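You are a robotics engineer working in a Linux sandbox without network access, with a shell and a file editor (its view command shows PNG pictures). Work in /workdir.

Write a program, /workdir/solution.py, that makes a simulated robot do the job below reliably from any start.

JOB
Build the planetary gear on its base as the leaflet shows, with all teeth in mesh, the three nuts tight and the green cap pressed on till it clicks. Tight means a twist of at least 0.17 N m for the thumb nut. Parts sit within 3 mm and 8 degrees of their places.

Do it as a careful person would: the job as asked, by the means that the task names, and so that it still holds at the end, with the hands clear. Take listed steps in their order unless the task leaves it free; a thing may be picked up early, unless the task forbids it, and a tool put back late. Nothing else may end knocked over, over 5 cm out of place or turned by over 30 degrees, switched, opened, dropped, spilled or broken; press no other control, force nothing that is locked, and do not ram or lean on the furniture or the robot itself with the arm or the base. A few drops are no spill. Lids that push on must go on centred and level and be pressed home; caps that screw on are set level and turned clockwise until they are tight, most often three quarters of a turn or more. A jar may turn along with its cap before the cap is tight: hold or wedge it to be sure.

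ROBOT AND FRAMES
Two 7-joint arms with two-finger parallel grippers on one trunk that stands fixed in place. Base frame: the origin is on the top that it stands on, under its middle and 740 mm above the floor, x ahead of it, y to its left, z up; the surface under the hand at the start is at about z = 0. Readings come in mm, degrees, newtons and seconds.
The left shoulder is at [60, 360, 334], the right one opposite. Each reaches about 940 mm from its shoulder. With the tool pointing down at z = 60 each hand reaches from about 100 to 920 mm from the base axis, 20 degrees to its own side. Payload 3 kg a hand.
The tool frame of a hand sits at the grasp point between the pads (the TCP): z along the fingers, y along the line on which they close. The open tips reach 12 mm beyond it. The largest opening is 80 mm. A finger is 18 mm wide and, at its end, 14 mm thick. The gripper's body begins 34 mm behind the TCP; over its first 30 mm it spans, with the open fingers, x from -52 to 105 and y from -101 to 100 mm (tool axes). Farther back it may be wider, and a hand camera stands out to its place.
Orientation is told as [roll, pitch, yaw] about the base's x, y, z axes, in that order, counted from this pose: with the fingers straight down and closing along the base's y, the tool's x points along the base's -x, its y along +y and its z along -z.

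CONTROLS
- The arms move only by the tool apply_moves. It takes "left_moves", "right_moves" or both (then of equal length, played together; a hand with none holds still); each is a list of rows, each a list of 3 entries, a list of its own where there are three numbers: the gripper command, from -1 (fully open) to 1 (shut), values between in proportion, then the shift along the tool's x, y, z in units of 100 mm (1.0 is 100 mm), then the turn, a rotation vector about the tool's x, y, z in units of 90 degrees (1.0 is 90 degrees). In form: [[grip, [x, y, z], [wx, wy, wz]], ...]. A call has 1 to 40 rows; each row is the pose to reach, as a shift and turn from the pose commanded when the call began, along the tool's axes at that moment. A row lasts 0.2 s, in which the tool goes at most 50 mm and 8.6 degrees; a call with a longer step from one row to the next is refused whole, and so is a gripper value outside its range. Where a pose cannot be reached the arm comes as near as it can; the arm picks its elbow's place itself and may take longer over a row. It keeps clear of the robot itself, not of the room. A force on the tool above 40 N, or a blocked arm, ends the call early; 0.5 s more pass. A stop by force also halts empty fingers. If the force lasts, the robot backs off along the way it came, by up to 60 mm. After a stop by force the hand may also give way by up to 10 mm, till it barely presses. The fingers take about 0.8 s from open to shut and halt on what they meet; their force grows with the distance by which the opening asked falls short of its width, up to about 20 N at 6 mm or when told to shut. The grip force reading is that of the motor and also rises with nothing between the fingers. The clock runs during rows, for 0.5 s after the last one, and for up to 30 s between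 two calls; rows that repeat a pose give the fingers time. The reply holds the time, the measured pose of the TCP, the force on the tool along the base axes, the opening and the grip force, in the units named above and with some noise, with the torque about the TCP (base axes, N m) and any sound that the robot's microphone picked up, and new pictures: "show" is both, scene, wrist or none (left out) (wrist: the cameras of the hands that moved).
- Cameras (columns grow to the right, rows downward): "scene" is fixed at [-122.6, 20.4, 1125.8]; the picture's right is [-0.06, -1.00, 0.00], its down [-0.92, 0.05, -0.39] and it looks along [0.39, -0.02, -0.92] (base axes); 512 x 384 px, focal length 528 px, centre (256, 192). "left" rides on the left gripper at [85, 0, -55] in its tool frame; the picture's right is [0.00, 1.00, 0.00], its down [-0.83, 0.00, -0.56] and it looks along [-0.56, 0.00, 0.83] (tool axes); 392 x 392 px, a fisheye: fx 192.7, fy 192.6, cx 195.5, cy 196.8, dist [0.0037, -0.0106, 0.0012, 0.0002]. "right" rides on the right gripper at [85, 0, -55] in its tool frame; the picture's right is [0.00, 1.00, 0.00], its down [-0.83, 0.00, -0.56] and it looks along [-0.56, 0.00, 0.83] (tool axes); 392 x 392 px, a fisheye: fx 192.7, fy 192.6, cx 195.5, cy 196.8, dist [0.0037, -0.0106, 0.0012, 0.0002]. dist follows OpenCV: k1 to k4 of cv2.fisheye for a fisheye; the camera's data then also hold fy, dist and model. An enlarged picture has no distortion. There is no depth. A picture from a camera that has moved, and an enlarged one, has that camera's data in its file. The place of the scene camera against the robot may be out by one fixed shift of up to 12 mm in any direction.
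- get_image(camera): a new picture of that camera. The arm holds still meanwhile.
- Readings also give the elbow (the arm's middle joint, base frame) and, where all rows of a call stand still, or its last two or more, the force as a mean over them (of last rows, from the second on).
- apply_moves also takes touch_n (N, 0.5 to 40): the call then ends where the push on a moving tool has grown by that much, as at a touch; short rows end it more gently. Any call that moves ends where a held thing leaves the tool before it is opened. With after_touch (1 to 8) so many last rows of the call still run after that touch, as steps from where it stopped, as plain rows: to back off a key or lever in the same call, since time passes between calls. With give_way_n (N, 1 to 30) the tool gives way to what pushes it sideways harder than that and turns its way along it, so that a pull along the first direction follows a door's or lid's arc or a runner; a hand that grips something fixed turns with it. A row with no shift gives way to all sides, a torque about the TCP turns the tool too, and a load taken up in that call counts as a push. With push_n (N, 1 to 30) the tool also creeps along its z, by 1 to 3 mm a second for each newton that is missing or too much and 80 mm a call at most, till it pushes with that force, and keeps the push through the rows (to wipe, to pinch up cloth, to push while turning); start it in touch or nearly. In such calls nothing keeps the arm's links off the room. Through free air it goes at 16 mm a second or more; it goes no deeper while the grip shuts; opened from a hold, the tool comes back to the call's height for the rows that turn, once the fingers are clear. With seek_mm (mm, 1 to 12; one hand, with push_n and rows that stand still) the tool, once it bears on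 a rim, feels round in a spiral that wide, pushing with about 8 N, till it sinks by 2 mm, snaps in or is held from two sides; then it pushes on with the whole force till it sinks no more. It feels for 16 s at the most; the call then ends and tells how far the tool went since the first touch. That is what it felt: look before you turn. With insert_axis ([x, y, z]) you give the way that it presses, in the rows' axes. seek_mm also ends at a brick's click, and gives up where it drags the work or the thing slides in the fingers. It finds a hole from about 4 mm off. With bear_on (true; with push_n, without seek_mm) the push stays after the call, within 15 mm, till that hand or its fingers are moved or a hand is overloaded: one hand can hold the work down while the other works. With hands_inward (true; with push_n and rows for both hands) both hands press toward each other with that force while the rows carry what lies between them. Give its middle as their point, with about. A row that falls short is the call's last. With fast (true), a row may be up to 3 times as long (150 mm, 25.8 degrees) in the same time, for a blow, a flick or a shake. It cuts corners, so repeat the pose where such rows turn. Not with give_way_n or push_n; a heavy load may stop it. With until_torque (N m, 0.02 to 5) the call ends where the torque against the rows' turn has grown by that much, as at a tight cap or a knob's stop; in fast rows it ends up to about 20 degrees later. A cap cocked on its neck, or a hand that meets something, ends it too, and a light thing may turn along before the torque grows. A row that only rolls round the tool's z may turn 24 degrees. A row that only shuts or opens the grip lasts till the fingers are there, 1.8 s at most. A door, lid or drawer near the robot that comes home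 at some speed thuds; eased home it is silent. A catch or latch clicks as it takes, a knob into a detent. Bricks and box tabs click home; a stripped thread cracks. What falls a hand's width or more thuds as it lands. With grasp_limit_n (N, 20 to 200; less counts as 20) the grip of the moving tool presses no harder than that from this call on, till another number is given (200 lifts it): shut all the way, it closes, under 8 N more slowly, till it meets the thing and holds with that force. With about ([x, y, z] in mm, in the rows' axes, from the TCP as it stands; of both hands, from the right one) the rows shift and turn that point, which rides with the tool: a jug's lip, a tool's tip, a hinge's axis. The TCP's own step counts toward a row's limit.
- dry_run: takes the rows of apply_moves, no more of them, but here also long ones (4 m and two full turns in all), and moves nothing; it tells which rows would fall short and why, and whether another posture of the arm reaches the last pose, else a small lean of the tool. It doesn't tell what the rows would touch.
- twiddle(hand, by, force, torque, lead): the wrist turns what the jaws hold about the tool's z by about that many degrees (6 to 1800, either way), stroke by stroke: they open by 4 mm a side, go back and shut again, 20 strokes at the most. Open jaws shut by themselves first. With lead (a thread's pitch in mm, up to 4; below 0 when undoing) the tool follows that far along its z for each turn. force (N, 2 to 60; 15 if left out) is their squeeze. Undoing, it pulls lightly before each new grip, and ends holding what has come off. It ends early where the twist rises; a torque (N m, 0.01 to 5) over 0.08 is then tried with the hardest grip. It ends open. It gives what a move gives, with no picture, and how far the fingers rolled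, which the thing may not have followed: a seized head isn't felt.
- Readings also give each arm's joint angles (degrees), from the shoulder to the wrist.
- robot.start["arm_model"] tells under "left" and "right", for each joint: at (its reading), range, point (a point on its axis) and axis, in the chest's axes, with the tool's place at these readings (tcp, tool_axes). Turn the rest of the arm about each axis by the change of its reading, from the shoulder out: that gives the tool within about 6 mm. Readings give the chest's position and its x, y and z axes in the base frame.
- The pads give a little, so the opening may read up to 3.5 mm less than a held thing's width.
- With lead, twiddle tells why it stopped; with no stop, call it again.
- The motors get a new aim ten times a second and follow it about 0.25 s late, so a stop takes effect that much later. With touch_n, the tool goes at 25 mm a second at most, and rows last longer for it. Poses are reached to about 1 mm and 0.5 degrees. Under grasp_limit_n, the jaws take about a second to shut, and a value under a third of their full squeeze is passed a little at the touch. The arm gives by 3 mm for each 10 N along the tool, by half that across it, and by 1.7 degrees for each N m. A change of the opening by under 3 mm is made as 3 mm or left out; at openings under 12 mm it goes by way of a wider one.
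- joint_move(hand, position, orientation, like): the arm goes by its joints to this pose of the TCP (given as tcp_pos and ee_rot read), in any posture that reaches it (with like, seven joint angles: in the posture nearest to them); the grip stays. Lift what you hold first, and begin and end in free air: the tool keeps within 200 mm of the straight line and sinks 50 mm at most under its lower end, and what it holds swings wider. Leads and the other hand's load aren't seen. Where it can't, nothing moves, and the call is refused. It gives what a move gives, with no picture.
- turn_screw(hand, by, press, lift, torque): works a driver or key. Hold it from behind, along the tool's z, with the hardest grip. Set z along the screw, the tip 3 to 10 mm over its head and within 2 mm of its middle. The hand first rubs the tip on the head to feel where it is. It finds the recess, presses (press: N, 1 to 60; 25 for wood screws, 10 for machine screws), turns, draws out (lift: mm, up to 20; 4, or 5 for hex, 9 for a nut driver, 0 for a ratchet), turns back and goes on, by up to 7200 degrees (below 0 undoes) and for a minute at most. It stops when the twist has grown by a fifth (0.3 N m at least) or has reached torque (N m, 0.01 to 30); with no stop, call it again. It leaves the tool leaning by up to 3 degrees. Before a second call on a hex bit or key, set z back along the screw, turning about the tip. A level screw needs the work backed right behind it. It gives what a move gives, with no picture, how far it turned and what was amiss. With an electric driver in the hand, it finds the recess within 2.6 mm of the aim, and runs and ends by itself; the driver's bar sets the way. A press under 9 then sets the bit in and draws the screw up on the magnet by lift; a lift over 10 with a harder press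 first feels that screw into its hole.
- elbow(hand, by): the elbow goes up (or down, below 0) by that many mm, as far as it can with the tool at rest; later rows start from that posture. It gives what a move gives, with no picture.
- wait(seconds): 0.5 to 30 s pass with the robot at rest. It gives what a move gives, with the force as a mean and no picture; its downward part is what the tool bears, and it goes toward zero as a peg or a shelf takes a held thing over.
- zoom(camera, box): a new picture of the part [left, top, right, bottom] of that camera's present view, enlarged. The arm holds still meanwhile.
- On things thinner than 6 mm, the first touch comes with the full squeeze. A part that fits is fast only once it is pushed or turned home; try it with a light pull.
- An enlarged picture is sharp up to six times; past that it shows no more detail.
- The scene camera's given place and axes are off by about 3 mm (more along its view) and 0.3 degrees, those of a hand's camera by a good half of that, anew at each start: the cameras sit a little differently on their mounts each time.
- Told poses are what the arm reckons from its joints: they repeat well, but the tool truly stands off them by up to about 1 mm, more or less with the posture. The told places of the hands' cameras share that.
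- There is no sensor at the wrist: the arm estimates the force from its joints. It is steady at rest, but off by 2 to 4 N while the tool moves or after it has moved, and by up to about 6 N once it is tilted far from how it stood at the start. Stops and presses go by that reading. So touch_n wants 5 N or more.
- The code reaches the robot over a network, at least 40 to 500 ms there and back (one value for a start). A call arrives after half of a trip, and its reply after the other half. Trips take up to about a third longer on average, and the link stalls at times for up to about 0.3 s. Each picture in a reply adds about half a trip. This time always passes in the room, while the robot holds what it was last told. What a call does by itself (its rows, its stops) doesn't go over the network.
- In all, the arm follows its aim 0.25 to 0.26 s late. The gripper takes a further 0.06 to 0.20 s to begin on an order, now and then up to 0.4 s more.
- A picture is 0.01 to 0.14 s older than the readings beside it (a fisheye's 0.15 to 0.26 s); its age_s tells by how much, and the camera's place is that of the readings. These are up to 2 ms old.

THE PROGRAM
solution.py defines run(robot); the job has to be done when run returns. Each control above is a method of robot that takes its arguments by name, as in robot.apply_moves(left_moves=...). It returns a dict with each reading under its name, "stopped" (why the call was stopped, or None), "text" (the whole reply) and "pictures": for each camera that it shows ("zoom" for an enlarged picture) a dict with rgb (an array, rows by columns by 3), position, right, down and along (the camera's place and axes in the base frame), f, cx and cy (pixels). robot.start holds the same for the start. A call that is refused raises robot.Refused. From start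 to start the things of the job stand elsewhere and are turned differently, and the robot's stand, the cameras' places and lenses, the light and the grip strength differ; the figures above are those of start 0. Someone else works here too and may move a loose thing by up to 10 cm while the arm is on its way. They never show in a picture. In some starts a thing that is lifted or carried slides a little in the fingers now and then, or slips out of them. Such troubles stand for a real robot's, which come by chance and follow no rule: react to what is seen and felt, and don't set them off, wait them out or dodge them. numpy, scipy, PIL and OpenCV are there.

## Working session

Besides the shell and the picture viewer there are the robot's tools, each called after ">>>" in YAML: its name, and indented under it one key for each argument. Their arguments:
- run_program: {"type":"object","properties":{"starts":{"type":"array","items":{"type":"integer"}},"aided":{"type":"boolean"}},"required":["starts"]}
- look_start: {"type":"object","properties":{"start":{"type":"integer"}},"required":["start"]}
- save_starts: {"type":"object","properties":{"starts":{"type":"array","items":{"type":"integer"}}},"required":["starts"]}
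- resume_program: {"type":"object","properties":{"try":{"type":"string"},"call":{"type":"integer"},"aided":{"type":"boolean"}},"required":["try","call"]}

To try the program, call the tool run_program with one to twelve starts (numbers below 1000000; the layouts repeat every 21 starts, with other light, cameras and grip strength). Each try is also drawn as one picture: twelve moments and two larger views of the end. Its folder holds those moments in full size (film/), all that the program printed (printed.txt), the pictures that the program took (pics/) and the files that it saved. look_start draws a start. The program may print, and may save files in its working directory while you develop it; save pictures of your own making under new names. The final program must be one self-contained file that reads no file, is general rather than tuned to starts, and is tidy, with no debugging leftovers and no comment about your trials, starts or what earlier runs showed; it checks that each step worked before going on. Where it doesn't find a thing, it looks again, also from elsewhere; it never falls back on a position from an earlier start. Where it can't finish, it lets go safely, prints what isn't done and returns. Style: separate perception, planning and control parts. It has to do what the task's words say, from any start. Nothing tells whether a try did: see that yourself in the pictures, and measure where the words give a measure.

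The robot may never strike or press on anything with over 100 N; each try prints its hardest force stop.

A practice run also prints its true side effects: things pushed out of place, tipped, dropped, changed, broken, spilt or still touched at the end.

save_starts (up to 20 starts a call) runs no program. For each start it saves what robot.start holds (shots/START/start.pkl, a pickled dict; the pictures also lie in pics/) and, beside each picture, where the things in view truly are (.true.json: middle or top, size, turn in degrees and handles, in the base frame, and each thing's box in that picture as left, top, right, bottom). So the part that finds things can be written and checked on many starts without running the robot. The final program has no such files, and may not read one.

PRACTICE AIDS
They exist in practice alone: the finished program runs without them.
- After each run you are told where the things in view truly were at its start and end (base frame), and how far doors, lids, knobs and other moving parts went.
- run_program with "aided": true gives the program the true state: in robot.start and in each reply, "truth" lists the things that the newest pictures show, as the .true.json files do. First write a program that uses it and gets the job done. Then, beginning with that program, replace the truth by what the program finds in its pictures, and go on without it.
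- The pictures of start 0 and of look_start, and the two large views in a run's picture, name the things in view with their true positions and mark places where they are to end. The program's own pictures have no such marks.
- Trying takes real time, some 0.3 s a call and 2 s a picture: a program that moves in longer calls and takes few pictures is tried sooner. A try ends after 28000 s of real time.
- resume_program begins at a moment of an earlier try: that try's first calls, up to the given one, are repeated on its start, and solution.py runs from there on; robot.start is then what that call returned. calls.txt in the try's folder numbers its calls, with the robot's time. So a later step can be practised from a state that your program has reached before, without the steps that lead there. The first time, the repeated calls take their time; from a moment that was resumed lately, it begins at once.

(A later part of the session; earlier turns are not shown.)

```bash
cd /workdir/dev; cat p6*.py
```

```text
# =============================================================================
# The job
# =============================================================================

def overlook(x, y, z):
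    """A tool pose from which the hand's camera looks down at the table."""
    return Pose(rotation([0, 20, 0]) @ DOWN, [x, y, z])


class Job:
    SIGN = {"left": 1, "right": -1}
    SPARE_TRIES = 8    # for each step of the leaflet
    FIRMLY_HELD = ("bush", "ring", "carrier", "bridge", "wheel")    # these may feel for their way in
    NUDGES = ((0, 0, 0), (0, 0, 0), (-1.1, 0, 0), (1.1, 0, 0), (0, -1.1, 0), (0, 1.1, 0))
    NUT_PITCH, NUT_TORQUE = 1.0, 0.17
    NUT_RUN = 6.5 * 360    # a nut is down after six turns

    def __init__(self, robot):
        self.arms = {side: Arm(robot, side) for side in self.SIGN}
        self.table = Table([arm.reach.shoulder for arm in self.arms.values()])
        self.planner = Planner(self.table, {side: arm.reach for side, arm in self.arms.items()})
        self.steps = leaflet_steps()
        self.parked, self.doubts = set(), []
        self.tumbled = set()    # kinds of which a part has fallen or been knocked
        self.stand = None       # the base's pose as last seen from above
        self.held = None        # (arm, part, grip, the part's pose in the tool's frame)

    # --- getting about ---

    def go(self, arm, goal):
        """Takes the hand, with what it holds, to the goal on a safe route."""
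        boxes, load = hand_boxes(max(arm.opening, 40 * (1 - arm.grip))), None
        if self.held and self.held[0] is arm:
            _, load, _, in_tool = self.held
            load.pose = arm.aim @ in_tool
            boxes = np.vstack([boxes, load_box(load, arm.aim)])
        self.parked.discard(arm.side)
        arm.travel(arm.reach.route(arm.aim, goal, boxes, surface_of(self.table.things(but=load)), bool(load)), rest=1)

    def rise(self, arm, height):
        if arm.aim.p[2] < height - 5:
            self.go(arm, arm.aim.raised(height - arm.aim.p[2]))

    def park(self, arm):
        if arm.side not in self.parked:
            self.rise(arm, 200)
            self.go(arm, arm.reach.join([400, 45 * self.SIGN[arm.side], 300, 0, 0, 0, 0]))
            if arm.twist() > 15:
                arm.untwist()
            self.parked.add(arm.side)

    def use(self, side):
        """The arm on that side, with the other one out of its way."""
        for arm in self.arms.values():
            if arm.side != side:
                self.park(arm)
        return self.arms[side]

    def arm_for(self, place):
        """The arm that has the place best within reach."""
        def awkwardness(arm):
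            distance, heading = arm.reach.split(Pose(DOWN, place))[:2]
            return abs(distance - 430) + 10 * max(0.0, -self.SIGN[arm.side] * heading - 55) + 60 * (arm.side in self.parked)

        return self.use(min(self.arms.values(), key=awkwardness).side)

    # --- looking for things ---

    def overheads(self):
        """Yields the pictures of the table so far: first one from each hand, then more from other places."""
        pictures = []
        for arm in sorted(self.arms.values(), key=lambda arm: self.SIGN[arm.side] * arm.aim.p[1]):
            arm.grip = -1.0
            self.rise(arm, 200 if self.table.leaflet else 330)
            self.go(arm, overlook(430, 300 * self.SIGN[arm.side], 330))
        pictures += [Overhead(arm.look(), self.table.columns) for arm in self.arms.values()]
        yield pictures
        middle = self.table.base.pose.p[1] if self.table.base else 0.0
        for (x, aside, z), side in itertools.product(((430, 120, 210), (450, 420, 220), (380, 60, 260)), self.SIGN):
            arm = self.use(side)
            self.go(arm, overlook(x, middle + self.SIGN[side] * aside, z))
            pictures.append(Overhead(arm.look(), self.table.columns))
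            yield pictures

    def survey(self):
        """Finds the base, the leaflet and all loose parts; looks from more places while some are missing."""
        table, earlier = self.table, self.table.loose
        for pictures in self.overheads():
            table.base = table.base or find_base(pictures)
            table.leaflet = table.leaflet or find_leaflet(pictures)
            if table.base and table.leaflet:
                table.loose = [part for part in earlier if part.astray]
                for part in find_parts(pictures, table.base, table.things(but=table.base), table.missing()):
                    same = [old for old in earlier if old.kind == part.kind and norm(old.pose.p - part.pose.p) < 12]
                    part.doubtful = same[0].doubtful if same else part.kind in self.tumbled
                    table.loose.append(part)
                if not any(table.missing().values()):
                    return
        if not (table.base and table.leaflet):
            raise Trouble("the base or the leaflet is not to be seen")
        for part in [Part(kind, table.base.pose) for kind in self.tumbled if table.missing()[kind]]:
            if self.hunt(part, 100.0):
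                table.loose.append(part)
        for part in find_parts(pictures, table.base, table.things(but=table.base), table.missing(), strictness=0.5):
            part.doubtful = True
            table.loose.append(part)

    def two_views(self, part, span):
        """Pictures, from two sides, of all that lies within span of the part."""
        arm, views, taken = self.arm_for(part.middle), [], []
        region = spread(np.array([part.middle, part.middle + min(span, 50) * UPRIGHT]), span + part.shape.radius + 10)
        for _, pose in self.planner.viewpoints(arm.side, arm.camera.mount, part.middle):
            if len(taken) < 2 and all(pose.apart(other)[1] >= 80 for other in taken) and arm.reaches([pose]):
                self.go(arm, pose)
                arm.open_to(80.0)
                taken.append(pose)
                views.append(arm.look(region))
        return views

    def hunt(self, part, span):
        """Finds out where and how a part lies that may have tumbled; returns whether it was found."""
        for reach, least in ((span, 0.35), (6.0, 0.55)):
            views = self.two_views(part, reach)
            if not views or locate_fallen(views, part, self.table.near(part.middle, but=part), reach) < least:
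                return False
        part.doubtful = False
        return True

    def sight(self, arm, plan):
        """Takes a close look at an upright loose part, from as nearly straight above it as there is room for."""
        part, points = plan.part, surface_of(self.table.things() + self.table.columns)
        hover = self.hover(plan)
        for shift in (85, 65, 45, 25) if plan.grip.lean == 0 else ():
            pose = hover.shifted(-shift * hover.R[:, 0]).raised(15)
            if arm.reach.strain(pose) < 8 and clearance(pose, hand_boxes(80), points) > 18 and arm.reaches([pose]):
                hover = pose
                break
        self.go(arm, hover)
        expected = part.pose
        if locate_loose(arm.look(spread(part.surface, 14)), part, self.table.near(part.pose.p, but=part)) < 0.65:
            part.pose, part.doubtful = expected, True
            raise Trouble(f"the {part.kind} does not lie as it did")

    def inspect(self, arm):
        """Looks at the whole gear from above; returns the supports of its parts."""
        table = self.table
        poses = [Pose(about_z(yaw) @ DOWN, table.base.pose.p + polar(45, yaw) + 150 * UPRIGHT) for yaw in range(0, 360, 10)]
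        poses.sort(key=lambda pose: arm.reach.strain(pose) + abs(arm.reach.split(pose) - arm.reach.split(arm.aim))[3] / 60)
        self.go(arm, next((pose for pose in poses[:18:3] if arm.reaches([pose])), poses[0]))
        support = self.follow_gear(arm.look(spread(table.base.pose.p + 35 * UPRIGHT, 88)))
        self.stand = table.base.pose.raised(BASE_FEET - table.base.pose.p[2])
        return support

    def follow_gear(self, view):
        """Brings what is known of the gear up to date with the picture; returns the supports of its parts."""
        table = self.table
        table.level(self.stand)
        around = [part for part in table.near(table.base.pose.p) if part in table.loose]
        support = locate_gear(view, table.base, table.built.values(), around, 2.5 if self.stand else 7.0)
        table.level()
        return support

    def carried(self):
        """The held part, at the place to which the hand has taken it."""
        arm, part, _, in_tool = self.held
        part.pose = arm.tool @ in_tool
        return part

    # --- taking and putting down ---

    @staticmethod
    def hover(plan):
        return plan.grasp.shifted(-(85 if plan.part.shape.radius > 60 else 50) * plan.grasp.R[:, 2])

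    def choose(self, slots, parts, sides, near=None):
        """The easiest plan that the arm can really follow: straight into the gear, or else by way of the table."""
        for find in (self.planner.direct, self.planner.relays, self.planner.rightings):
            plans, refused = find(slots, parts, sides), []
            if near:
                plans.sort(key=lambda plan: plan.cost + near.apart(plan.grasp)[1] / 15)
            for plan in plans:
                if len(refused) == 14:
                    break
                if any(pose.apart(bad)[0] < 20 and pose.apart(bad)[1] < 7 and side == plan.side
                       for side, bad in refused for pose in (plan.grasp, plan.release)):
                    continue
                arm = self.use(plan.side)
                if not arm.reaches([self.hover(plan), plan.grasp, plan.grasp.raised(40)]):
                    refused.append((plan.side, plan.grasp))
                elif not arm.reaches([self.hover(plan), plan.release.raised(60), plan.release]):
                    refused.append((plan.side, plan.release))
                else:
                    return plan
        return None

    def fetch(self, slots):
        """Picks up a part for one of the slots, first of all one that has fallen; returns the plan for it."""
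        kind = slots[0].kind
        parts = [part for part in self.table.loose if part.kind == kind]
        for part in parts:
            if part.doubtful and not self.hunt(part, 25.0):
                self.table.loose.remove(part)
                raise Trouble(f"a {kind} is not where it was")
        for arm in self.arms.values():
            if arm.twist() > 45:
                self.park(arm)
        for _ in range(4):
            plan = parts and self.choose(slots, [part for part in parts if part.astray] or parts, self.arms)
            if not plan:
                raise Trouble(f"no {kind} is within reach")
            arm = self.use(plan.side)
            if plan.part.upright:
                arm.grip = 1 - self.planner.opening_for(plan) / 40
                self.sight(arm, plan)
                plan = self.choose(slots, [plan.part], [arm.side], near=arm.aim)
            if plan:
                self.grasp(arm, plan)
                return plan
        raise Trouble(f"there is no room to grip a {kind}")

    def upset(self, part):
        """Notes that the part may have tumbled."""
        part.doubtful = True
        self.tumbled.add(part.kind)

    def grasp(self, arm, plan):
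        part, grip = plan.part, plan.grip
        arm.grip = 1 - self.planner.opening_for(plan) / 40
        above = plan.grasp.shifted(-(part.shape.height + (8 if part.upright else 22)) * plan.grasp.R[:, 2])
        self.go(arm, above.shifted(-10 * above.R[:, 2]))
        arm.glide(above)
        if arm.feel(plan.grasp, 5.0) and arm.tool.apart(plan.grasp)[0] > 1.5:
            self.upset(part)
            raise Trouble(f"the fingers met something above the {part.kind}")
        arm.shut()
        if not arm.holds(grip.width):
            part.doubtful = True
            if not arm.empty():
                self.upset(part)
            raise Trouble(f"the fingers missed the {part.kind}")
        in_tool = arm.tool.inverse() @ part.pose
        self.held = (arm, part, grip, in_tool.shifted([0, grip.pose.inverse().p[1] - in_tool.p[1], 0]))

    def check_hold(self):
        arm, part, grip, _ = self.held
        if not arm.holds(grip.width):
            raise Trouble(f"the {part.kind} slipped in the fingers")

    def let_go(self, rise):
        arm, _, grip, _ = self.held
        arm.open_to(min(80.0, max(grip.width, arm.opening) + NARROW_ROOM))
        self.held = None
        arm.travel([[arm.aim.shifted(-rise * arm.aim.R[:, 2])]], 16.0)

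    def set_down(self, goal):
        """Puts the held part down on the table."""
        arm, part, grip, in_tool = self.held
        release = goal @ in_tool.inverse()
        self.go(arm, release.raised(30))
        arm.feel(release.raised(-1.0), 4.0, 6.0)
        if arm.empty():
            raise Trouble(f"the {part.kind} slipped out of the fingers")
        part.pose = Pose.upright(goal.p * [1, 1, 0], goal.yaw)
        if goal.tilt > 5 or arm.tool.p[2] > release.p[2] + 4 or not arm.holds(grip.width):
            part.pose = goal
            self.upset(part)
        self.let_go(45.0)

    def put_away(self):
        """Sets what the fingers still hold down on a free spot, and takes the hands up.
        Returns the part that has fallen out of them, if one has."""
        fallen = None
        if self.held:
            arm, part, grip, in_tool = self.held
            part.pose = arm.lately @ in_tool
            arm.shut()
            if arm.empty():
                fallen, self.held = part, None
                part.pose = Pose.upright(part.middle * [1, 1, 0])
                self.upset(part)
            else:
                layings = self.planner.layings(arm.side, part, in_tool, grip.opening(NARROW_ROOM),
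                                               self.planner.free_spots(part))
                goal = next((pose for _, pose in layings[:40:3] if arm.reaches([pose @ in_tool.inverse()])), None)
                if not goal:
                    raise Trouble(f"there is no room to put the {part.kind} down")
                self.set_down(goal)
        for arm in self.arms.values():
            if arm.grip == 1.0 and not arm.empty():
                arm.open_to(min(80.0, arm.opening + NARROW_ROOM))
            self.rise(arm, 200)
        return fallen

    # --- building in ---

    def turned_like(self, plan):
        """The slot's goal as now known, turned to the like position that the plan has chosen."""
        goal = self.table.goal(plan.slot)
        turn = plan.goal.yaw - goal.yaw
        return goal.turned(turn - wrap(turn, PERIOD.get(plan.slot.kind, 1e-9)))

    def line_up(self, plan):
        """Looks at the held part over its slot; returns the tool's pose with the part seated, and the part's in the tool."""
        arm, part, grip, in_tool = self.held
        self.table.level(self.stand)
        goal = self.turned_like(plan)
        over = (goal @ in_tool.inverse()).raised(plan.slot.entry + (12 if part.shape.radius > 60 else 16))
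        if norm((over.p - arm.aim.p)[:2]) > 6:
            self.go(arm, over.raised(5))
        arm.glide(over)
        self.check_hold()
        view = arm.look(np.vstack([spread(self.carried().surface, 7), spread(goal.p, 32)]))
        support, slid = locate_held(view, part, arm.tool)
        if support < 0.4:
            raise Trouble(f"the {part.kind} sits askew in the fingers")
        self.follow_gear(view)
        seen = arm.tool.inverse() @ part.pose
        seat = self.turned_like(plan) @ seen.inverse()
        if slid:
            self.held = (arm, part, grip, seen)
            points = self.planner.obstacles(goal.p, but=part)
            if part.pose.tilt > 10 or clearance(seat, hand_boxes(grip.opening(NARROW_ROOM)), points, 4.0) < 1.0:
                raise Trouble(f"the {part.kind} has slid too far in the fingers")
        return seat, seen

    def lower(self, arm, seat, entry, seek):
        """Lowers the held part toward its seat; returns how far short of it the part stopped."""
        arm.glide(seat.raised(entry + 6))
        arm.glide(seat.raised(entry + 2), 2.0)
        depth = min(entry, 5.0)
        if arm.feel(seat.raised(entry - depth), 1.2, 5.0):
            if seek and arm.tool.p[2] > seat.p[2] + max(entry - 3.5, 2.6):
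                arm.seek(2.5, 4.0)
        elif entry > depth:
            arm.feel(seat.raised(0.5), 4.0)
        return arm.tool.p[2] - seat.p[2]

    def insert(self, plan):
        """Seats the held part in its slot (a nut: on the thread; the cap: in the bore). Returns its pose in the tool."""
        arm, slot = self.arms[plan.side], plan.slot
        for attempt, nudge in enumerate(self.NUDGES):
            seat, seen = self.line_up(plan)
            seat = seat.shifted(seat.R @ nudge)
            for turn in (0, 20, -20) if slot.kind == "wheel" else (0,):
                short = self.lower(arm, seat.turned(turn), slot.entry, attempt > 0 and slot.kind in self.FIRMLY_HELD)
                self.check_hold()
                if short < {"nut": slot.entry - 2.5, "cap": slot.entry - 2}.get(slot.kind, 2.6):
                    return seen
                arm.glide(arm.aim.raised(6))
        raise Trouble(f"the {slot.name} does not go into its place")

    def square_up(self, arm, slot, seen):
        """Takes up the gears' play: moves a seated sun or carrier to the axis, and turns a carrier as in the leaflet."""
        seated = arm.tool @ seen
        turn = wrap((self.table.base.pose @ slot.pose).yaw - seated.yaw, PERIOD["carrier"]) * (slot.kind == "carrier")
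        shift = (self.table.axis() - seated.p) * [1, 1, 0] * bool(slot.on)
        if abs(turn) > 1.5 or norm(shift) > 0.9:
            arm.glide(arm.tool.turned(turn, seated.p).shifted(shift), 3.0)

    def screw(self, arm, angle, floor):
        """Turns the nut between the fingers clockwise, with a new grip whenever the wrist runs out of room.
        The tool follows the nut down as far as floor, and slows down near the end."""
        for _ in range(14):
            stroke, arm.grip = max(0.0, min(angle, arm.roll_room()[1])), 1.0
            brisk = np.clip(angle - 250, 0, stroke)
            if not any(arm.roll(share, pace) for share, pace in ((brisk, 22.0), (stroke - brisk, 8.0)) if share > 1):
                angle -= stroke
            self.check_hold()
            arm.grip = 1 - self.held[2].opening(NARROW_ROOM) / 40
            sink = min(self.NUT_PITCH * stroke / 360, arm.aim.p[2] - floor)
            arm.roll(max(arm.roll_room()[0], -angle - 80), sink=sink)
            if angle < 1:
                return

    def tighten(self, arm, slot, seen):
        """Screws the held nut down till the fingers slide on it; checks its height, and the twist that it resists."""
        table, angle = self.table, self.NUT_RUN
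        floor = (table.goal(slot) @ seen.inverse()).p[2] + 0.5
        bridge = next(part for part in table.built.values() if part.kind == "bridge")
        for _ in range(3):
            self.screw(arm, angle, floor)
            arm.grip = 1.0
            resists = arm.roll(70.0, 5.0, until_torque=self.NUT_TORQUE)
            self.check_hold()
            nut, view = self.carried(), arm.look(spread(table.goal(slot).p, 30))
            self.follow_gear(view)
            gap = height_of_nut(view, nut, bridge)
            if resists and gap < 2.0:
                return
            angle = 360 * max(gap, 1.0) / self.NUT_PITCH
        self.doubts.append(f"{slot.name} is not screwed down" if gap >= 2.0 else f"{slot.name} may not be tight")

    def press_home(self, arm, cap):
        """Presses on the cap with the shut fingers until it clicks."""
        self.doubts.append("the cap was not heard to click")
        arm.grip, yaw = 1.0, Pose(arm.aim.R @ DOWN, arm.aim.p).yaw
        above = Pose(about_z(yaw) @ DOWN, cap.pose.p).raised(cap.shape.height + TIP + 10)
        arm.glide(above.raised(12))
        for _ in range(3):
            arm.glide(above)
            arm.feel(above.raised(-12), 2.0, 6.0)
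            arm.press(29.0)
            if "snap" in arm.heard or "click" in arm.heard:
                self.doubts.pop()
                return

    def verify(self, arm, slot):
        """Looks at the part that was just built in; if it lies amiss, it counts as loose again."""
        table, part = self.table, self.table.built[slot]
        if self.inspect(arm)[part] < 0.5:
            seated = part.pose
            if self.hunt(part, 25.0) and (norm(part.pose.p - seated.p) > 3.5 or part.pose.tilt > 7):
                table.loose.append(table.built.pop(slot))
                raise Trouble(f"the {slot.name} is not in its place")
            part.pose = seated

    def fill(self, slots):
        """Fills one of the slots, or brings a part for them within reach."""
        plan = self.fetch(slots)
        if not plan.slot:
            self.set_down(plan.goal)
            return
        arm, part, slot = self.arms[plan.side], plan.part, plan.slot
        arm.heard = ""
        seen = self.insert(plan)
        if slot.kind in ("carrier", "sun"):
            self.square_up(arm, slot, seen)
        if slot.kind == "nut":
            self.tighten(arm, slot, seen)
        seated = arm.tool @ seen
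        part.pose = Pose.upright([*seated.p[:2], self.table.goal(slot).p[2]], seated.yaw)
        self.table.loose.remove(part)
        self.table.built[slot] = part
        self.let_go(28.0)
        if slot.kind == "cap":
            self.press_home(arm, part)
        elif slot.kind != "nut":
            self.verify(arm, slot)

    # --- the whole ---

    def recover(self):
        """Frees the hands, and finds what has fallen out of them, or else looks at everything anew."""
        fallen = self.put_away()
        if fallen and self.hunt(fallen, 70.0):
            return
        if fallen:
            self.table.loose.remove(fallen)
        self.survey()

    def work_through(self, step):
        """Fills the slots of one step of the leaflet, starting afresh after each trouble."""
        trouble = None
        for _ in range(2 * len(step) + self.SPARE_TRIES):
            try:
                if trouble:
                    self.recover()
                trouble = None
                if not self.stand:
                    self.inspect(self.arm_for(self.table.base.pose.p))
                self.fill([slot for slot in step if slot not in self.table.built])
            except Trouble as new:
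                trouble = new
                print(f"Trouble: {trouble}.")
            if all(slot in self.table.built for slot in step):
                return
        raise trouble or Trouble(f"no {step[0].kind} could be brought to the gear")

    def build(self):
        self.survey()
        for step in self.steps:
            self.work_through(step)

    def withdraw(self):
        for action in [self.put_away] + [partial(self.park, arm) for arm in self.arms.values()]:
            try:
                action()
            except Trouble as trouble:
                print(f"Trouble while withdrawing: {trouble}.")


def run(robot):
    job = Job(robot)
    try:
        job.build()
    except Trouble as trouble:
        missing = [slot.name for step in job.steps for slot in step if slot not in job.table.built]
        job.doubts.append(f"stopped because {trouble}; not built in: {', '.join(missing)}")
    job.withdraw()
    print("Not done: " + "; ".join(job.doubts) + "." if job.doubts else "The gear is built.")
```

```bash
cd /workdir/dev; cat p4*.py p5*.py
```

```text
# =============================================================================
# Planning: the gear
# =============================================================================

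class Slot:
    """A part's place in the gear, in the base's frame.
    entry: height above its seat at which the part first meets others; on: the slots that centre it;
    meshes: (slot, ratio) pairs that tell how far it must turn when those are turned."""

    def __init__(self, name, kind, height, entry, yaw=0.0, offset=(0, 0, 0), on=(), meshes=()):
        self.name, self.kind, self.entry, self.on, self.meshes = name, kind, entry, on, meshes
        self.pose = Pose.upright(offset, yaw).raised(height)


def leaflet_steps():
    """The leaflet's steps; each is a list of slots that may be filled in any order."""
    steps, sun = [[Slot("bush", "bush", PLATE_TOP, 14.0)]], None
    for stage, level in ((1, PLATE_TOP), (2, PLATE_TOP + STAGE_HEIGHT)):
        below = [sun] if sun else []
        carrier = Slot(f"carrier {stage}", "carrier", level + 9, 5.0, 60, on=below, meshes=[(s, 1) for s in below])
        ring = Slot(f"ring {stage}", "ring", level, POST_TOP - level)
        planets = [Slot(f"planet {stage}{letter}", "planet", level + 14.5, 16.5, angle + 15, polar(PIN_CIRCLE, angle),
                        [carrier], [(carrier, -2)]) for letter, angle in zip("abc", (60, 180, 300))]
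        sun = Slot(f"sun {stage}", "sun", level + 14, 10.0, on=[carrier],
                   meshes=[(carrier, 2)] + [(planet, -1 / 3) for planet in planets])
        steps += [[carrier], [ring], planets, [sun]]
    bridge = Slot("bridge", "bridge", 62.0, POST_TOP - 62.0)
    nuts = [Slot(f"nut {letter}", "nut", 77.0, POST_TOP - 77.0, offset=polar(POST_CIRCLE, angle))
            for letter, angle in zip("abc", (0, 120, 240))]
    wheel = Slot("wheel", "wheel", 71.0, 6.0, 30, on=[sun, bridge], meshes=[(sun, 1)])
    return steps + [[bridge], nuts, [wheel], [Slot("cap", "cap", 93.7, 5.3, on=[wheel])]]


class Table:
    """What is known of the things on the table."""

    BACKLASH = {"planet": 2.0, "sun": 2.0}

    def __init__(self, shoulders):
        self.columns = [Body(COLUMN, Pose.upright(p * [1, 1, 0])) for p in [*shoulders, np.zeros(3)]]
        self.base = self.leaflet = None
        self.loose, self.built = [], {}

    def things(self, but=None):
        """All that the hands must keep off."""
        known = [self.base, self.leaflet, *self.loose, *self.built.values()]
        return [body for body in known if body is not None and body is not but]

    def near(self, place, but=None):
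        """The things that may hide, or bear, a part at that place."""
        return [body for body in self.things(but) if body is not self.leaflet
                and norm((body.pose.p - place)[:2]) < 170 + body.shape.radius]

    def missing(self):
        """How many parts of each kind are neither built in nor known to lie about."""
        known = [part.kind for part in [*self.loose, *self.built.values()]]
        return {kind: count - known.count(kind) for kind, count in COUNT.items()}

    def turn_of(self, slot):
        """How far the slot's part is turned from where the leaflet has it."""
        return wrap(self.built[slot].pose.yaw - self.base.pose.yaw - slot.pose.yaw, PERIOD.get(slot.kind, 1e-9))

    def goal(self, slot):
        """Where the slot's part must go, given how the parts that it sits on and meshes with really lie."""
        pose = self.base.pose @ slot.pose
        position = np.mean([self.built[on].pose.p + about_z(self.turn_of(on)) @ (pose.p - (self.base.pose @ on.pose).p)
                            for on in slot.on] or [pose.p], axis=0)
        turn = sum(ratio * self.turn_of(other) for other, ratio in slot.meshes)
        backlash = self.BACKLASH.get(slot.kind, 0.0)
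        return Pose.upright(position, pose.yaw + turn - np.clip(turn, -backlash, backlash))

    def axis(self):
        """A point on the axis that the rings give the gear."""
        return np.mean([part.pose.p for part in self.built.values() if part.kind == "ring"] or [self.base.pose.p], axis=0)

    def level(self, stand=None):
        """Sets the gear upright, at stand if given, with its parts at their known heights."""
        fitted = self.base.pose
        self.base.pose = stand or Pose.upright([*fitted.apply([0, 0, 40])[:2], fitted.p[2]], fitted.yaw)
        for slot, part in self.built.items():
            local = fitted.inverse() @ part.pose
            part.pose = self.base.pose @ Pose.upright([*local.p[:2], slot.pose.p[2]], local.yaw)


# =============================================================================
# Planning: grips and routes
# =============================================================================

ROUND_GRIPS = {    # width, height of the finger tips above the part's foot
    "bush": (28.0, 2.2), "planet": (18.0, 12.3), "sun": (24.0, 12.0), "nut": (24.5, 5.0), "wheel": (51.8, 17.5),
    "cap": (21.6, 7.5)}
RIMS = {    # width, and height of its middle, of a round part's widest section
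    "bush": (28.0, 4.5), "planet": (40.5, 5.0), "sun": (40.5, 5.0), "nut": (24.5, 8.6), "wheel": (51.8, 22.0),
    "cap": (21.6, 10.3)}
WIDE_ROOM, NARROW_ROOM = 15.0, 7.0    # how much wider than a part the fingers open
LEAST_LEAN, MOST_LEAN = -24, 57       # near the table; the camera rises as the hand leans


class Grip:
    """The tool's pose in a part's frame, and the width of what the fingers hold.
    tips: their height above place; by_corner: leaning pads hold the part near their lowest corner."""

    def __init__(self, place, yaw, width, tips, lean=0.0, by_corner=False):
        turn = about_z(yaw) @ rotation([0, lean, 0]) @ DOWN
        aside = 9.0 * np.clip(lean / 40, -1, 1) * by_corner
        rise = (9.0 - abs(aside)) * math.sin(math.radians(abs(lean))) * by_corner
        self.pose = Pose(turn, place + (tips + rise) * UPRIGHT - turn @ [-aside, 0, TIP])
        self.width, self.lean = width, lean

    def opening(self, room):
        return min(80.0, self.width + room)


def building_grips(kind):
    """Grips by which a part can be put into the gear."""
    if kind == "carrier":    # across two of its pins
        return [Grip(polar(PIN_CIRCLE / 2, a), a + flip, 70.4, 11.0) for a in (60, 180, 300) for flip in (0, 180)]
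    if kind == "ring":       # by its wall, between the lugs
        return [Grip(polar(59.2, a), a + flip, 13.5, 15.0 - lean / 6, lean)
                for a in range(5, 360, 10) if 20 < a % 120 < 100 for flip in (90, 270) for lean in (0, 10, 20, 30)]
    if kind == "bridge":     # across an arm, near the middle
        return [Grip(polar(34.0, a), a + flip, 16.1, 9.0) for a in (0, 120, 240) for flip in (0, 180)]
    if kind == "sun":        # by two flats of its hexagon
        return [Grip(np.zeros(3), a, 15.0, 20.8) for a in range(30, 360, 60)]
    return [Grip(np.zeros(3), a, *ROUND_GRIPS[kind]) for a in range(0, 360, 10)]


def spare_grips(kind):
    """Grips for a part that lies too near the arm's foot, or the gear, for the others."""
    if kind == "carrier":    # by one pin
        return [Grip(polar(PIN_CIRCLE, a), yaw, 8.0, 9.0, lean)
                for a in (0, 120, 240) for yaw in range(0, 360, 15) for lean in (-15, 0, 15, 30)]
    if kind == "bridge":     # by a lug
        return [Grip(polar(POST_CIRCLE, a), a + flip, 19.0, 4.0, lean, by_corner=True)
                for a in (0, 120, 240) for flip in (0, 180) for lean in (-15, 0, 15, 30)]
    return [Grip(np.zeros(3), yaw, *ROUND_GRIPS[kind], lean, by_corner=True) for yaw in range(0, 360, 10)
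            for lean in (LEAST_LEAN, -12, 12, 20, 28, 36, 44, 51, MOST_LEAN) if kind in ROUND_GRIPS]


def righting_grips(part):
    """Grips across a round part that lies on its side or head, such that a change of lean turns it upward."""
    if part.kind not in RIMS:
        return []
    width, height = RIMS[part.kind]
    heading = bearing(part.pose.R[:, 2])
    yaws = range(0, 360, 15) if part.pose.tilt > 168 else (heading, heading + 180)
    grips = [Grip(part.pose.apply(height * UPRIGHT), yaw, width, -depth, lean, by_corner=True)
             for yaw in yaws for lean in (LEAST_LEAN, -12, 0, 15, 30) for depth in (5.0, 3.0)]
    for grip in grips:
        grip.pose = part.pose.inverse() @ grip.pose
    return grips


def righting_lean(in_tool):
    """The hand's lean at which a part that it holds would be upright."""
    axis = DOWN @ in_tool.R[:, 2]
    return wrap(-math.degrees(math.atan2(axis[0], axis[2])) - 16) + 16


def spread(points, margin):
    """The points, shifted by margin to each side."""
    return np.vstack([points + polar(margin, angle) for angle in range(0, 360, 45)])


def surface_of(bodies):
    return np.vstack([body.surface for body in bodies] + [np.zeros((0, 3))])


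def load_box(part, tool):
    local = tool.inverse().apply(part.surface)
    return np.r_[local[:, 0].min(), local[:, 0].max(), local[:, 1].min(), local[:, 1].max(), local[:, 2].max()]


def lowest(tool, boxes):
    return tool.apply(np.vstack([boxes[:, [i, j, 4]] for i in (0, 1) for j in (2, 3)]))[:, 2].min()


def clearance(tool, boxes, points, upward=1.0):
    """Least gap from the hand's boxes to the points and the table; gaps along the tool count upward times."""
    local = (points - tool.p) @ tool.R
    x, y, z = local[(np.abs(local[:, :2]).max(1, initial=0) < 190) & (local[:, 2] < boxes[:, 4].max() + 30)].T[..., None]
    gaps = np.max([boxes[:, 0] - x, x - boxes[:, 1], boxes[:, 2] - y, y - boxes[:, 3], upward * (z - boxes[:, 4])], 0)
    return float(gaps.min(initial=upward * lowest(tool, boxes)))


class Reach:
    """Where an arm works well, in polar terms around its shoulder."""

    def __init__(self, shoulder):
        self.shoulder, self.sign = shoulder * [1, 1, 0], np.sign(shoulder[1])

    def split(self, tool):
        """Distance and bearing from the shoulder, height, the wrist's turn, and the tool's lean (3 numbers)."""
        offset, upright = tool.p - self.shoulder, Pose(tool.R @ DOWN, tool.p)
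        wrist = wrap(upright.yaw - bearing(offset) + 45 * self.sign) - 45 * self.sign
        lean = Rotation.from_matrix(about_z(-upright.yaw) @ upright.R).as_rotvec(degrees=True)
        return np.r_[norm(offset[:2]), bearing(offset), offset[2], wrist, lean]

    def join(self, terms):
        distance, heading, height, wrist = terms[:4]
        return Pose(about_z(heading + wrist) @ rotation(terms[4:]) @ DOWN,
                    self.shoulder + polar(distance, heading) + height * UPRIGHT)

    def strain(self, tool):
        """How awkward the pose is for the arm; infinite where it is out of reach."""
        distance, heading, _, wrist = self.split(tool)[:4]
        outward, sideways, up = about_z(-heading) @ -tool.R[:, 2]
        inward, aside = math.degrees(math.atan2(outward, up)), math.degrees(math.asin(sideways))
        spare = inward - np.interp(distance, [110, 140, 180, 230, 275, 330, 500], [56, 48, 30, 15, 0, -18, -45])
        stretch = distance + 250 * outward
        off_trunk = np.interp(distance, [520, 680], [78, 68]) + self.sign * heading
        roll = -self.sign * wrist
        if up < 0.45 or spare < 0 or stretch > 740 or off_trunk < 0 or abs(aside) > 30 or not -100 < roll < 185:
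            return math.inf
        return (max(0.0, 18 - spare) / 5 + max(0.0, stretch - 520) / 50 + max(0.0, 15 - off_trunk) / 5
                + ((roll - 15) / 110) ** 2 + math.hypot(inward, 1.5 * aside) / 8)

    def likes(self, place):
        """Whether the place lies well within the arm's reach."""
        offset = place - self.shoulder
        return 310 < norm(offset[:2]) < 560 and self.sign * bearing(offset) > -65

    def between(self, start, goal, step, turn):
        """Terms of poses from start to goal, round the shoulder, about step (mm) and turn (degrees) apart."""
        first, last = self.split(start), self.split(goal)
        count = max(start.apart(goal)[0] / step, max(abs(last - first)[3], start.apart(goal)[1]) / turn)
        return np.linspace(first, last, 2 + int(count))

    def raised_clear(self, terms, boxes, points):
        """The terms, raised to a gentle arch on which the boxes keep clear of the points."""
        heights = []
        for row in terms:
            tool = self.join(row)
            tool = tool.raised(max(0.0, 30 - lowest(tool, boxes)))
            while clearance(tool, boxes, points) < 12 and tool.p[2] < 330:
                tool = tool.raised(4.0)
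            heights.append(tool.p[2])
        steps = np.abs(np.subtract.outer(np.arange(len(terms)), np.arange(len(terms))))
        heights = (heights - 22.0 * np.maximum(steps - 1, 0)).max(1)
        arch = np.minimum(np.maximum.accumulate(heights), np.maximum.accumulate(heights[::-1])[::-1])
        return np.c_[terms[:, :2], arch, terms[:, 3:]]

    def route(self, start, goal, boxes, points, loaded):
        """Legs from start to goal: up, round the shoulder, and down. A load goes the lowest of a few ways."""
        terms, bows = self.between(start, goal, 20, 8), [0.0]
        if loaded:
            terms[1:-1, 2], bows = terms[:, 2].min(), np.array([0.0, -0.12, 0.12, -0.25]) * start.apart(goal)[0]
        ways = []
        for bow in bows:
            bowed = terms[:, 0] + bow * np.sin(np.linspace(0, np.pi, len(terms)))
            distances = np.clip(bowed, np.minimum(terms[:, 0], 340), np.maximum(terms[:, 0], 540))
            way = self.raised_clear(np.c_[distances, terms[:, 1:]], boxes, points)
            ways.append((way[:, 2].mean() + abs(bow) / 50, [self.join(row) for row in way]))
        across = min(ways, key=lambda way: way[0])[1]
        return [[across[0]], across[1:], [goal]]


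class Plan:
    """Take part with grip, by the arm on side, and put it at goal: into slot, or else down on the table."""

    def __init__(self, cost, side, part, grip, goal, slot=None):
        self.cost, self.side, self.part, self.grip, self.goal, self.slot = cost, side, part, grip, goal, slot
        self.grasp, self.release = part.pose @ grip.pose, goal @ grip.pose


class Planner:
    """Finds ways to fill slots, the easiest first."""

    def __init__(self, table, reaches):
        self.table, self.reaches = table, reaches

    def effort(self, side, tool, opening, points):
        """Cost of having the hand there: the arm's strain, and more the tighter the room is."""
        strain = self.reaches[side].strain(tool)
        if strain == math.inf:
            return strain
        room = clearance(tool, hand_boxes(opening), points, upward=4.0)
        return strain + 25 / min(room, 20) if room >= 3.0 else math.inf

    def obstacles(self, around, but=None):
        points = surface_of(self.table.things(but) + self.table.columns)
        return points[np.linalg.norm(points[:, :2] - around[:2], axis=1) < 350]

    def approach(self, side, part, grip, points):
        """(cost, opening) of coming down around the part; in a tight place the fingers open less."""
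        for extra, room in ((0.0, WIDE_ROOM), (4.0, NARROW_ROOM)):
< truncated lines 289-329 >
...ide, part, grip, goal, slot))
        return sorted(plans, key=lambda plan: plan.cost)

    def viewpoints(self, side, mount, place):
        """(cost, pose) of the tool's poses from which a camera on that mount looks down at the place, the best first."""
        reach, found = self.reaches[side], []
        points, things = self.obstacles(place), self.table.near(place)
        probes = spread(place + 12 * UPRIGHT, 15)
        distance, heading = reach.split(Pose(DOWN, place))[:2]
        for back, wrist in itertools.product((0, 50, 100), range(-150, 151, 15)):
            tool = reach.join([np.clip(distance - back, 320, 620), heading, 160 + back / 2, wrist, 0, 0, 0])
            eye = (tool @ mount).p
            if reach.strain(tool) < math.inf and clearance(tool, hand_boxes(80), points) > 15:
                hidden = np.mean(np.any([body.hides(probes, eye) for body in things] + [probes[:, 2] < 0], axis=0))
                found.append((reach.strain(tool) + 5 * hidden + back / 25 + norm((eye - place)[:2]) / 60, tool))
        return sorted(found, key=lambda viewpoint: viewpoint[0])

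    def free_spots(self, part):
        """Places on the table with room for the part and the fingers around it, the nearest first."""
        middle = self.table.base.pose.p[1]
        spots = np.array(list(itertools.product(np.arange(200, 580, 20.0), middle + np.arange(-520, 521, 20.0), [0.0])))
        points = surface_of(self.table.things(but=part) + self.table.columns)[::5, :2]
        room = part.shape.radius + 28
        spots = [spot for spot in spots if np.linalg.norm(points - spot[:2], axis=1).min() > room]
        return sorted(spots, key=lambda spot: norm(spot - part.pose.p))

    def relays(self, slots, parts, sides):
        """Plans that set a part down where an arm can take it to one of the slots."""
        grips, plans = building_grips(slots[0].kind), []
        usable = {side: [grip for grip, seats in self.seatings(side, slots, grips, parts[0]).items() if seats]
                  for side in self.reaches}
        for part, side in itertools.product(parts, sides):
            shoulder = self.reaches[side].shoulder
            pickups = self.pickups(side, part, grips + spare_grips(part.kind))[:12]
            spots = [spot for spot in self.free_spots(part) if pickups and 310 < norm(spot - shoulder) < 640
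                     and any(usable[taker] and 320 < norm(spot - reach.shoulder) < 620
                             for taker, reach in self.reaches.items())]
            enough = len(plans) + 20
            for spot in spots[:60]:
                swing = bearing(spot - shoulder) - bearing(part.pose.p - shoulder)
                moved = Part(part.kind, Pose.upright(spot, part.pose.yaw + swing))
                onward = [cost for taker in self.reaches for cost, _ in self.pickups(taker, moved, usable[taker], part)]
                if onward:
                    down = {grip: cost for cost, grip in self.pickups(side, moved, [g for _, g in pickups], part)}
                    plans += [Plan(cost + (down[grip] + min(onward)) / 3, side, part, grip, moved.pose)
                              for cost, grip in pickups if grip in down]
                if len(plans) >= enough:
                    break
        return sorted(plans, key=lambda plan: plan.cost)

    def layings(self, side, part, in_tool, opening, spots):
        """(cost, pose) of the ways to put a held part down on one of the spots, as nearly upright as the hand can."""
        reach, found = self.reaches[side], []
        leans = {np.clip(righting_lean(in_tool), LEAST_LEAN, most) for most in (MOST_LEAN, 45, 30)}
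        for spot in [spot for spot in spots if reach.likes(spot)][:100:5]:
            points, heading = self.obstacles(spot, but=part), bearing(spot - reach.shoulder)
            for lean, wrist in itertools.product(leans, range(-90, 91, 30)):
                turn = about_z(heading + wrist) @ rotation([0, lean, 0]) @ DOWN @ in_tool.R
                lying = part.shape.surface @ turn.T
                pose = Pose(turn, spot - [*lying.mean(0)[:2], lying[:, 2].min()])
                cost = self.effort(side, pose @ in_tool.inverse(), opening, points)
                if cost < math.inf:
                    found.append((cost + pose.tilt / 2 + norm(spot - part.pose.p) / 100, pose))
        return sorted(found, key=lambda laying: laying[0])

    def rightings(self, slots, parts, sides):
        """Plans that turn a fallen part as far toward upright as one grip can."""
        def left_over(grip):
            lean = righting_lean(grip.pose.inverse())
            return abs(lean - np.clip(lean, LEAST_LEAN, MOST_LEAN))

        plans = []
        for part, side in itertools.product([part for part in parts if not part.upright], sides):
            spots = self.free_spots(part)
            pickups = self.pickups(side, part, righting_grips(part))
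            for cost, grip in sorted(pickups, key=lambda pickup: pickup[0] + left_over(pickup[1]) / 2)[:6]:
                layings = self.layings(side, part, grip.pose.inverse(), grip.opening(NARROW_ROOM), spots)
                plans += [Plan(cost + more, side, part, grip, pose) for more, pose in layings[:3]]
        return sorted(plans, key=lambda plan: plan.cost)


# =============================================================================
# Control
# =============================================================================

class Trouble(Exception):
    """A step did not go as planned."""


def tool_pose(reply, side):
    turn = Rotation.from_euler("xyz", reply[f"{side}_ee_rot"], degrees=True).as_matrix()
    return Pose(turn @ DOWN, reply[f"{side}_tcp_pos"])


def camera_pose(picture):
    axes = np.array([picture["right"], picture["down"], picture["along"]]).T
    return Pose(Rotation.from_matrix(axes).as_matrix(), picture["position"])


def eased(strides, ramp):
    """Shares of a way that is so many full strides long; the first and last ramp strides are shorter."""
    count = math.ceil(strides) + ramp
    lengths = np.minimum(1.0, np.minimum(np.arange(1, count + 1), np.arange(count, 0, -1)) / (ramp + 1))
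    return np.cumsum(lengths) / lengths.sum()


def paced(waypoints, step, turn):
    """Poses along the waypoints, at most step (mm) and turn (degrees) apart, that start and end gently."""
    efforts = [max(np.divide(a.apart(b), (step, turn))) for a, b in zip(waypoints, waypoints[1:])]
    marks = np.r_[0.0, np.cumsum(efforts)]
    if marks[-1] < 0.01:
        return []
    places = np.interp(eased(marks[-1], 2 if step > 8 else 0) * marks[-1], marks, np.arange(len(marks)))
    index = np.minimum(places.astype(int), len(efforts) - 1)
    return [waypoints[i].toward(waypoints[i + 1], place - i) for i, place in zip(index, places)]


class Camera:
    """A hand's camera. Its place on the hand is calibrated on the open finger pads."""

    def __init__(self, robot, side):
        self.robot, self.side = robot, side
        self.sample = robot.start["pictures"][side]
        told = tool_pose(robot.start, side).inverse() @ camera_pose(self.sample)
        pads = Body(PadOutline(), Pose.upright(np.zeros(3)))
        view = View(self.sample, told)
        search(view, [pads], [], grid(0.7, *5.0 * np.eye(3)), [np.eye(3)], 0.4)
        refine([view], [Freedom([pads], [3, 3, 3, 0, 0, 0], pads.pose)], reaches=(1.0, 0.8, 0.6, 0.6))
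        self.mount = told.shifted(-pads.pose.p)

    def view(self, tool, opening, picture=None):
        return View(picture or self.sample, tool @ self.mount, [finger_body(tool, opening)])

    def look(self, tool, opening, points=None):
        """A picture with the tool at that pose, enlarged around the points if given."""
        box = None if points is None else self.box_around(tool, points)
        if box is None:
            picture = self.robot.get_image(camera=self.side)["pictures"][self.side]
        else:
            picture = self.robot.zoom(camera=self.side, box=box)["pictures"]["zoom"]
        return self.view(tool, opening, picture)

    def box_around(self, tool, points):
        """The part of the fisheye picture whose enlargement shows the points; None if they fill too much of it."""
        view = View(self.sample, tool @ self.mount)
        local = view.pose.inverse().apply(points)
        slopes = local[:, :2] / np.maximum(local[:, 2:], 1.0)
        middle, half = (slopes.min(0) + slopes.max(0)) / 2, max(np.ptp(slopes, axis=0).max() / 2, 0.2)
        if half > 0.85:
            return None
        corners = middle + half * np.array([[-1, -1], [1, -1], [-1, 1], [1, 1]])
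        (a, b, c, d) = view.project(view.pose.apply(np.c_[corners, np.ones(4)]))
        box = [max(a[0], c[0]), max(a[1], b[1]), min(b[0], d[0]), min(c[1], d[1])]
        return [int(edge) for edge in np.clip(np.round(box), 0, view.rgb.shape[0])]


class Arm:
    """An arm with its gripper. aim is the pose last commanded, tool the pose last measured,
    and lately the pose of a moment before that."""

    def __init__(self, robot, side):
        self.robot, self.side = robot, side
        self.camera = Camera(robot, side)
        self.model = robot.start["arm_model"][side]
        self.reach = Reach(np.array(robot.start["chest position"]) + self.model["point"][0])
        self.grip, self.heard = -1.0, ""
        self.read(robot.start)
        self.aim = self.lately = self.tool

    def read(self, reply):
        self.tool, self.opening = tool_pose(reply, self.side), reply[f"{self.side}_opening"]
        self.joints = reply[f"{self.side}_joint angles"]
        self.heard += str(reply.get("heard", ""))
        return reply["stopped"]

    def rows(self, poses):
        rows, turn = [], np.zeros(3)
        for step in (self.aim.inverse() @ pose for pose in poses):
            short = Rotation.from_matrix(step.R).as_rotvec(degrees=True)
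            turn = min(short, short - 360 * short / max(norm(short), 1e-9), key=lambda way: norm(way - turn))
            rows.append([self.grip, (step.p / 100).tolist(), (turn / 90).tolist()])
        return {f"{self.side}_moves": rows}

    def play(self, poses, most=160, **options):
        """Goes through the poses, turning by at most so many degrees a call; returns why it was stopped, or None."""
        while poses:
            count = next((n for n, pose in enumerate(poses) if n == 40 or self.aim.apart(pose)[1] > most), len(poses))
            try:
                stopped = self.read(self.robot.apply_moves(**self.rows(poses[:count]), **options))
            except self.robot.Refused as refusal:
                raise Trouble(f"a move was refused: {refusal}") from None
            passed = [self.aim] * 3 + poses[:count]
            reached = max(2, np.argmin([norm(pose.p - self.tool.p) for pose in passed]))
            self.lately = passed[reached - 2].toward(passed[reached - 1], 0.5)
            self.aim, poses = poses[count - 1], poses[count:]
            if stopped or self.aim.apart(self.tool)[0] > 8:
                self.aim = self.tool
                return stopped or "fell short"
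        return None

    def travel(self, legs, step=44.0, turn=7.8, rest=0):
        """Goes along the legs through free air, and then rests for that many rows."""
        poses, start = [], self.aim
        for leg in legs:
            poses += paced([start] + leg, step, turn)
            start = leg[-1]
        stopped = self.play(poses + [start] * rest)
        if stopped:
            raise Trouble(f"the {self.side} arm was stopped: {stopped}")

    def glide(self, goal, step=6.0):
        """A short, slow move through free air; the next move makes up for a part of its error."""
        self.travel([[goal]], step, step / 2)
        self.aim = self.aim.toward(self.tool, 0.4)

    def feel(self, goal, step, force=8.0):
        """Moves toward the goal until the tool meets something; returns whether it did."""
        start, way = self.aim, goal.p - self.aim.p
        if not self.play(paced([start, goal], step, 2.0), touch_n=force):
            return False
        self.aim = start.toward(goal, (self.tool.p - start.p) @ way / (way @ way))
        return True

    def seek(self, width, force):
        """Feels round in a spiral for the way in."""
        self.play([self.aim] * 2, push_n=force, seek_mm=width)
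        self.aim = self.tool

    def press(self, force):
        """Pushes along the tool with that force, and comes away again."""
        self.play([self.aim] * 15, push_n=force)
        self.play(paced([self.aim, self.aim.shifted(-30 * self.aim.R[:, 2])], 10.0, 1.0))
        self.aim = self.tool

    def reaches(self, poses):
        """Whether the arm could go through the poses."""
        way = [self.reach.join(terms) for start, goal in zip([self.aim] + poses, poses)
               for terms in self.reach.between(start, goal, 120, 40)[1:]]
        return "fall short" not in self.robot.dry_run(**self.rows(way))["text"]

    def open_to(self, opening):
        self.grip = 1 - opening / 40
        self.play([self.aim])

    def shut(self):
        self.grip = 1.0
        self.play([self.aim, self.aim])

    def holds(self, width):
        return width - 4.5 < self.opening < width + 2.5

    def empty(self):
        return self.opening < 2.5

    def look(self, points=None):
        return self.camera.look(self.tool, self.opening, points)

    def twist(self):
        """How far the upper arm has turned away from the plain posture, in which the elbow is up."""
        return abs(self.joints[2])

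    def untwist(self):
        """Takes the joints back to the plain posture; the tool, which must be in free air, ends where it is."""
        shoulder = self.reach.split(self.aim)[1] * self.model["axis"][0][2]
        orientation = Rotation.from_matrix(self.aim.R @ DOWN).as_euler("xyz", degrees=True)
        try:
            stopped = self.read(self.robot.joint_move(hand=self.side, position=self.aim.p.tolist(),
                                                      orientation=orientation.tolist(),
                                                      like=[float(shoulder), -20, 0, 145, 0, 55, 0]))
        except self.robot.Refused:
            return
        if stopped or self.aim.apart(self.tool)[0] > 3:
            self.aim = self.tool

    def roll_room(self):
        """How far the wrist can roll the tool back (below 0) and on about its z."""
        sense = np.sign(np.dot(self.model["axis"][6], self.model["tool_axes"][2]))
        return np.sort(sense * (np.array(self.model["range"][6]) - self.joints[6])) + [14, -14]

    def roll(self, angle, pace=22.0, sink=0.0, **options):
        """Sets the fingers, sinks, and rolls about the tool's z by pace degrees a row; returns why it was stopped."""
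        start = self.aim.shifted(sink * self.aim.R[:, 2])
        angles = np.r_[0.0, angle * eased(abs(angle) / pace, 2)]
        return self.play([self.aim] + [start @ Pose.upright(np.zeros(3), angle) for angle in angles], 360, **options)
```

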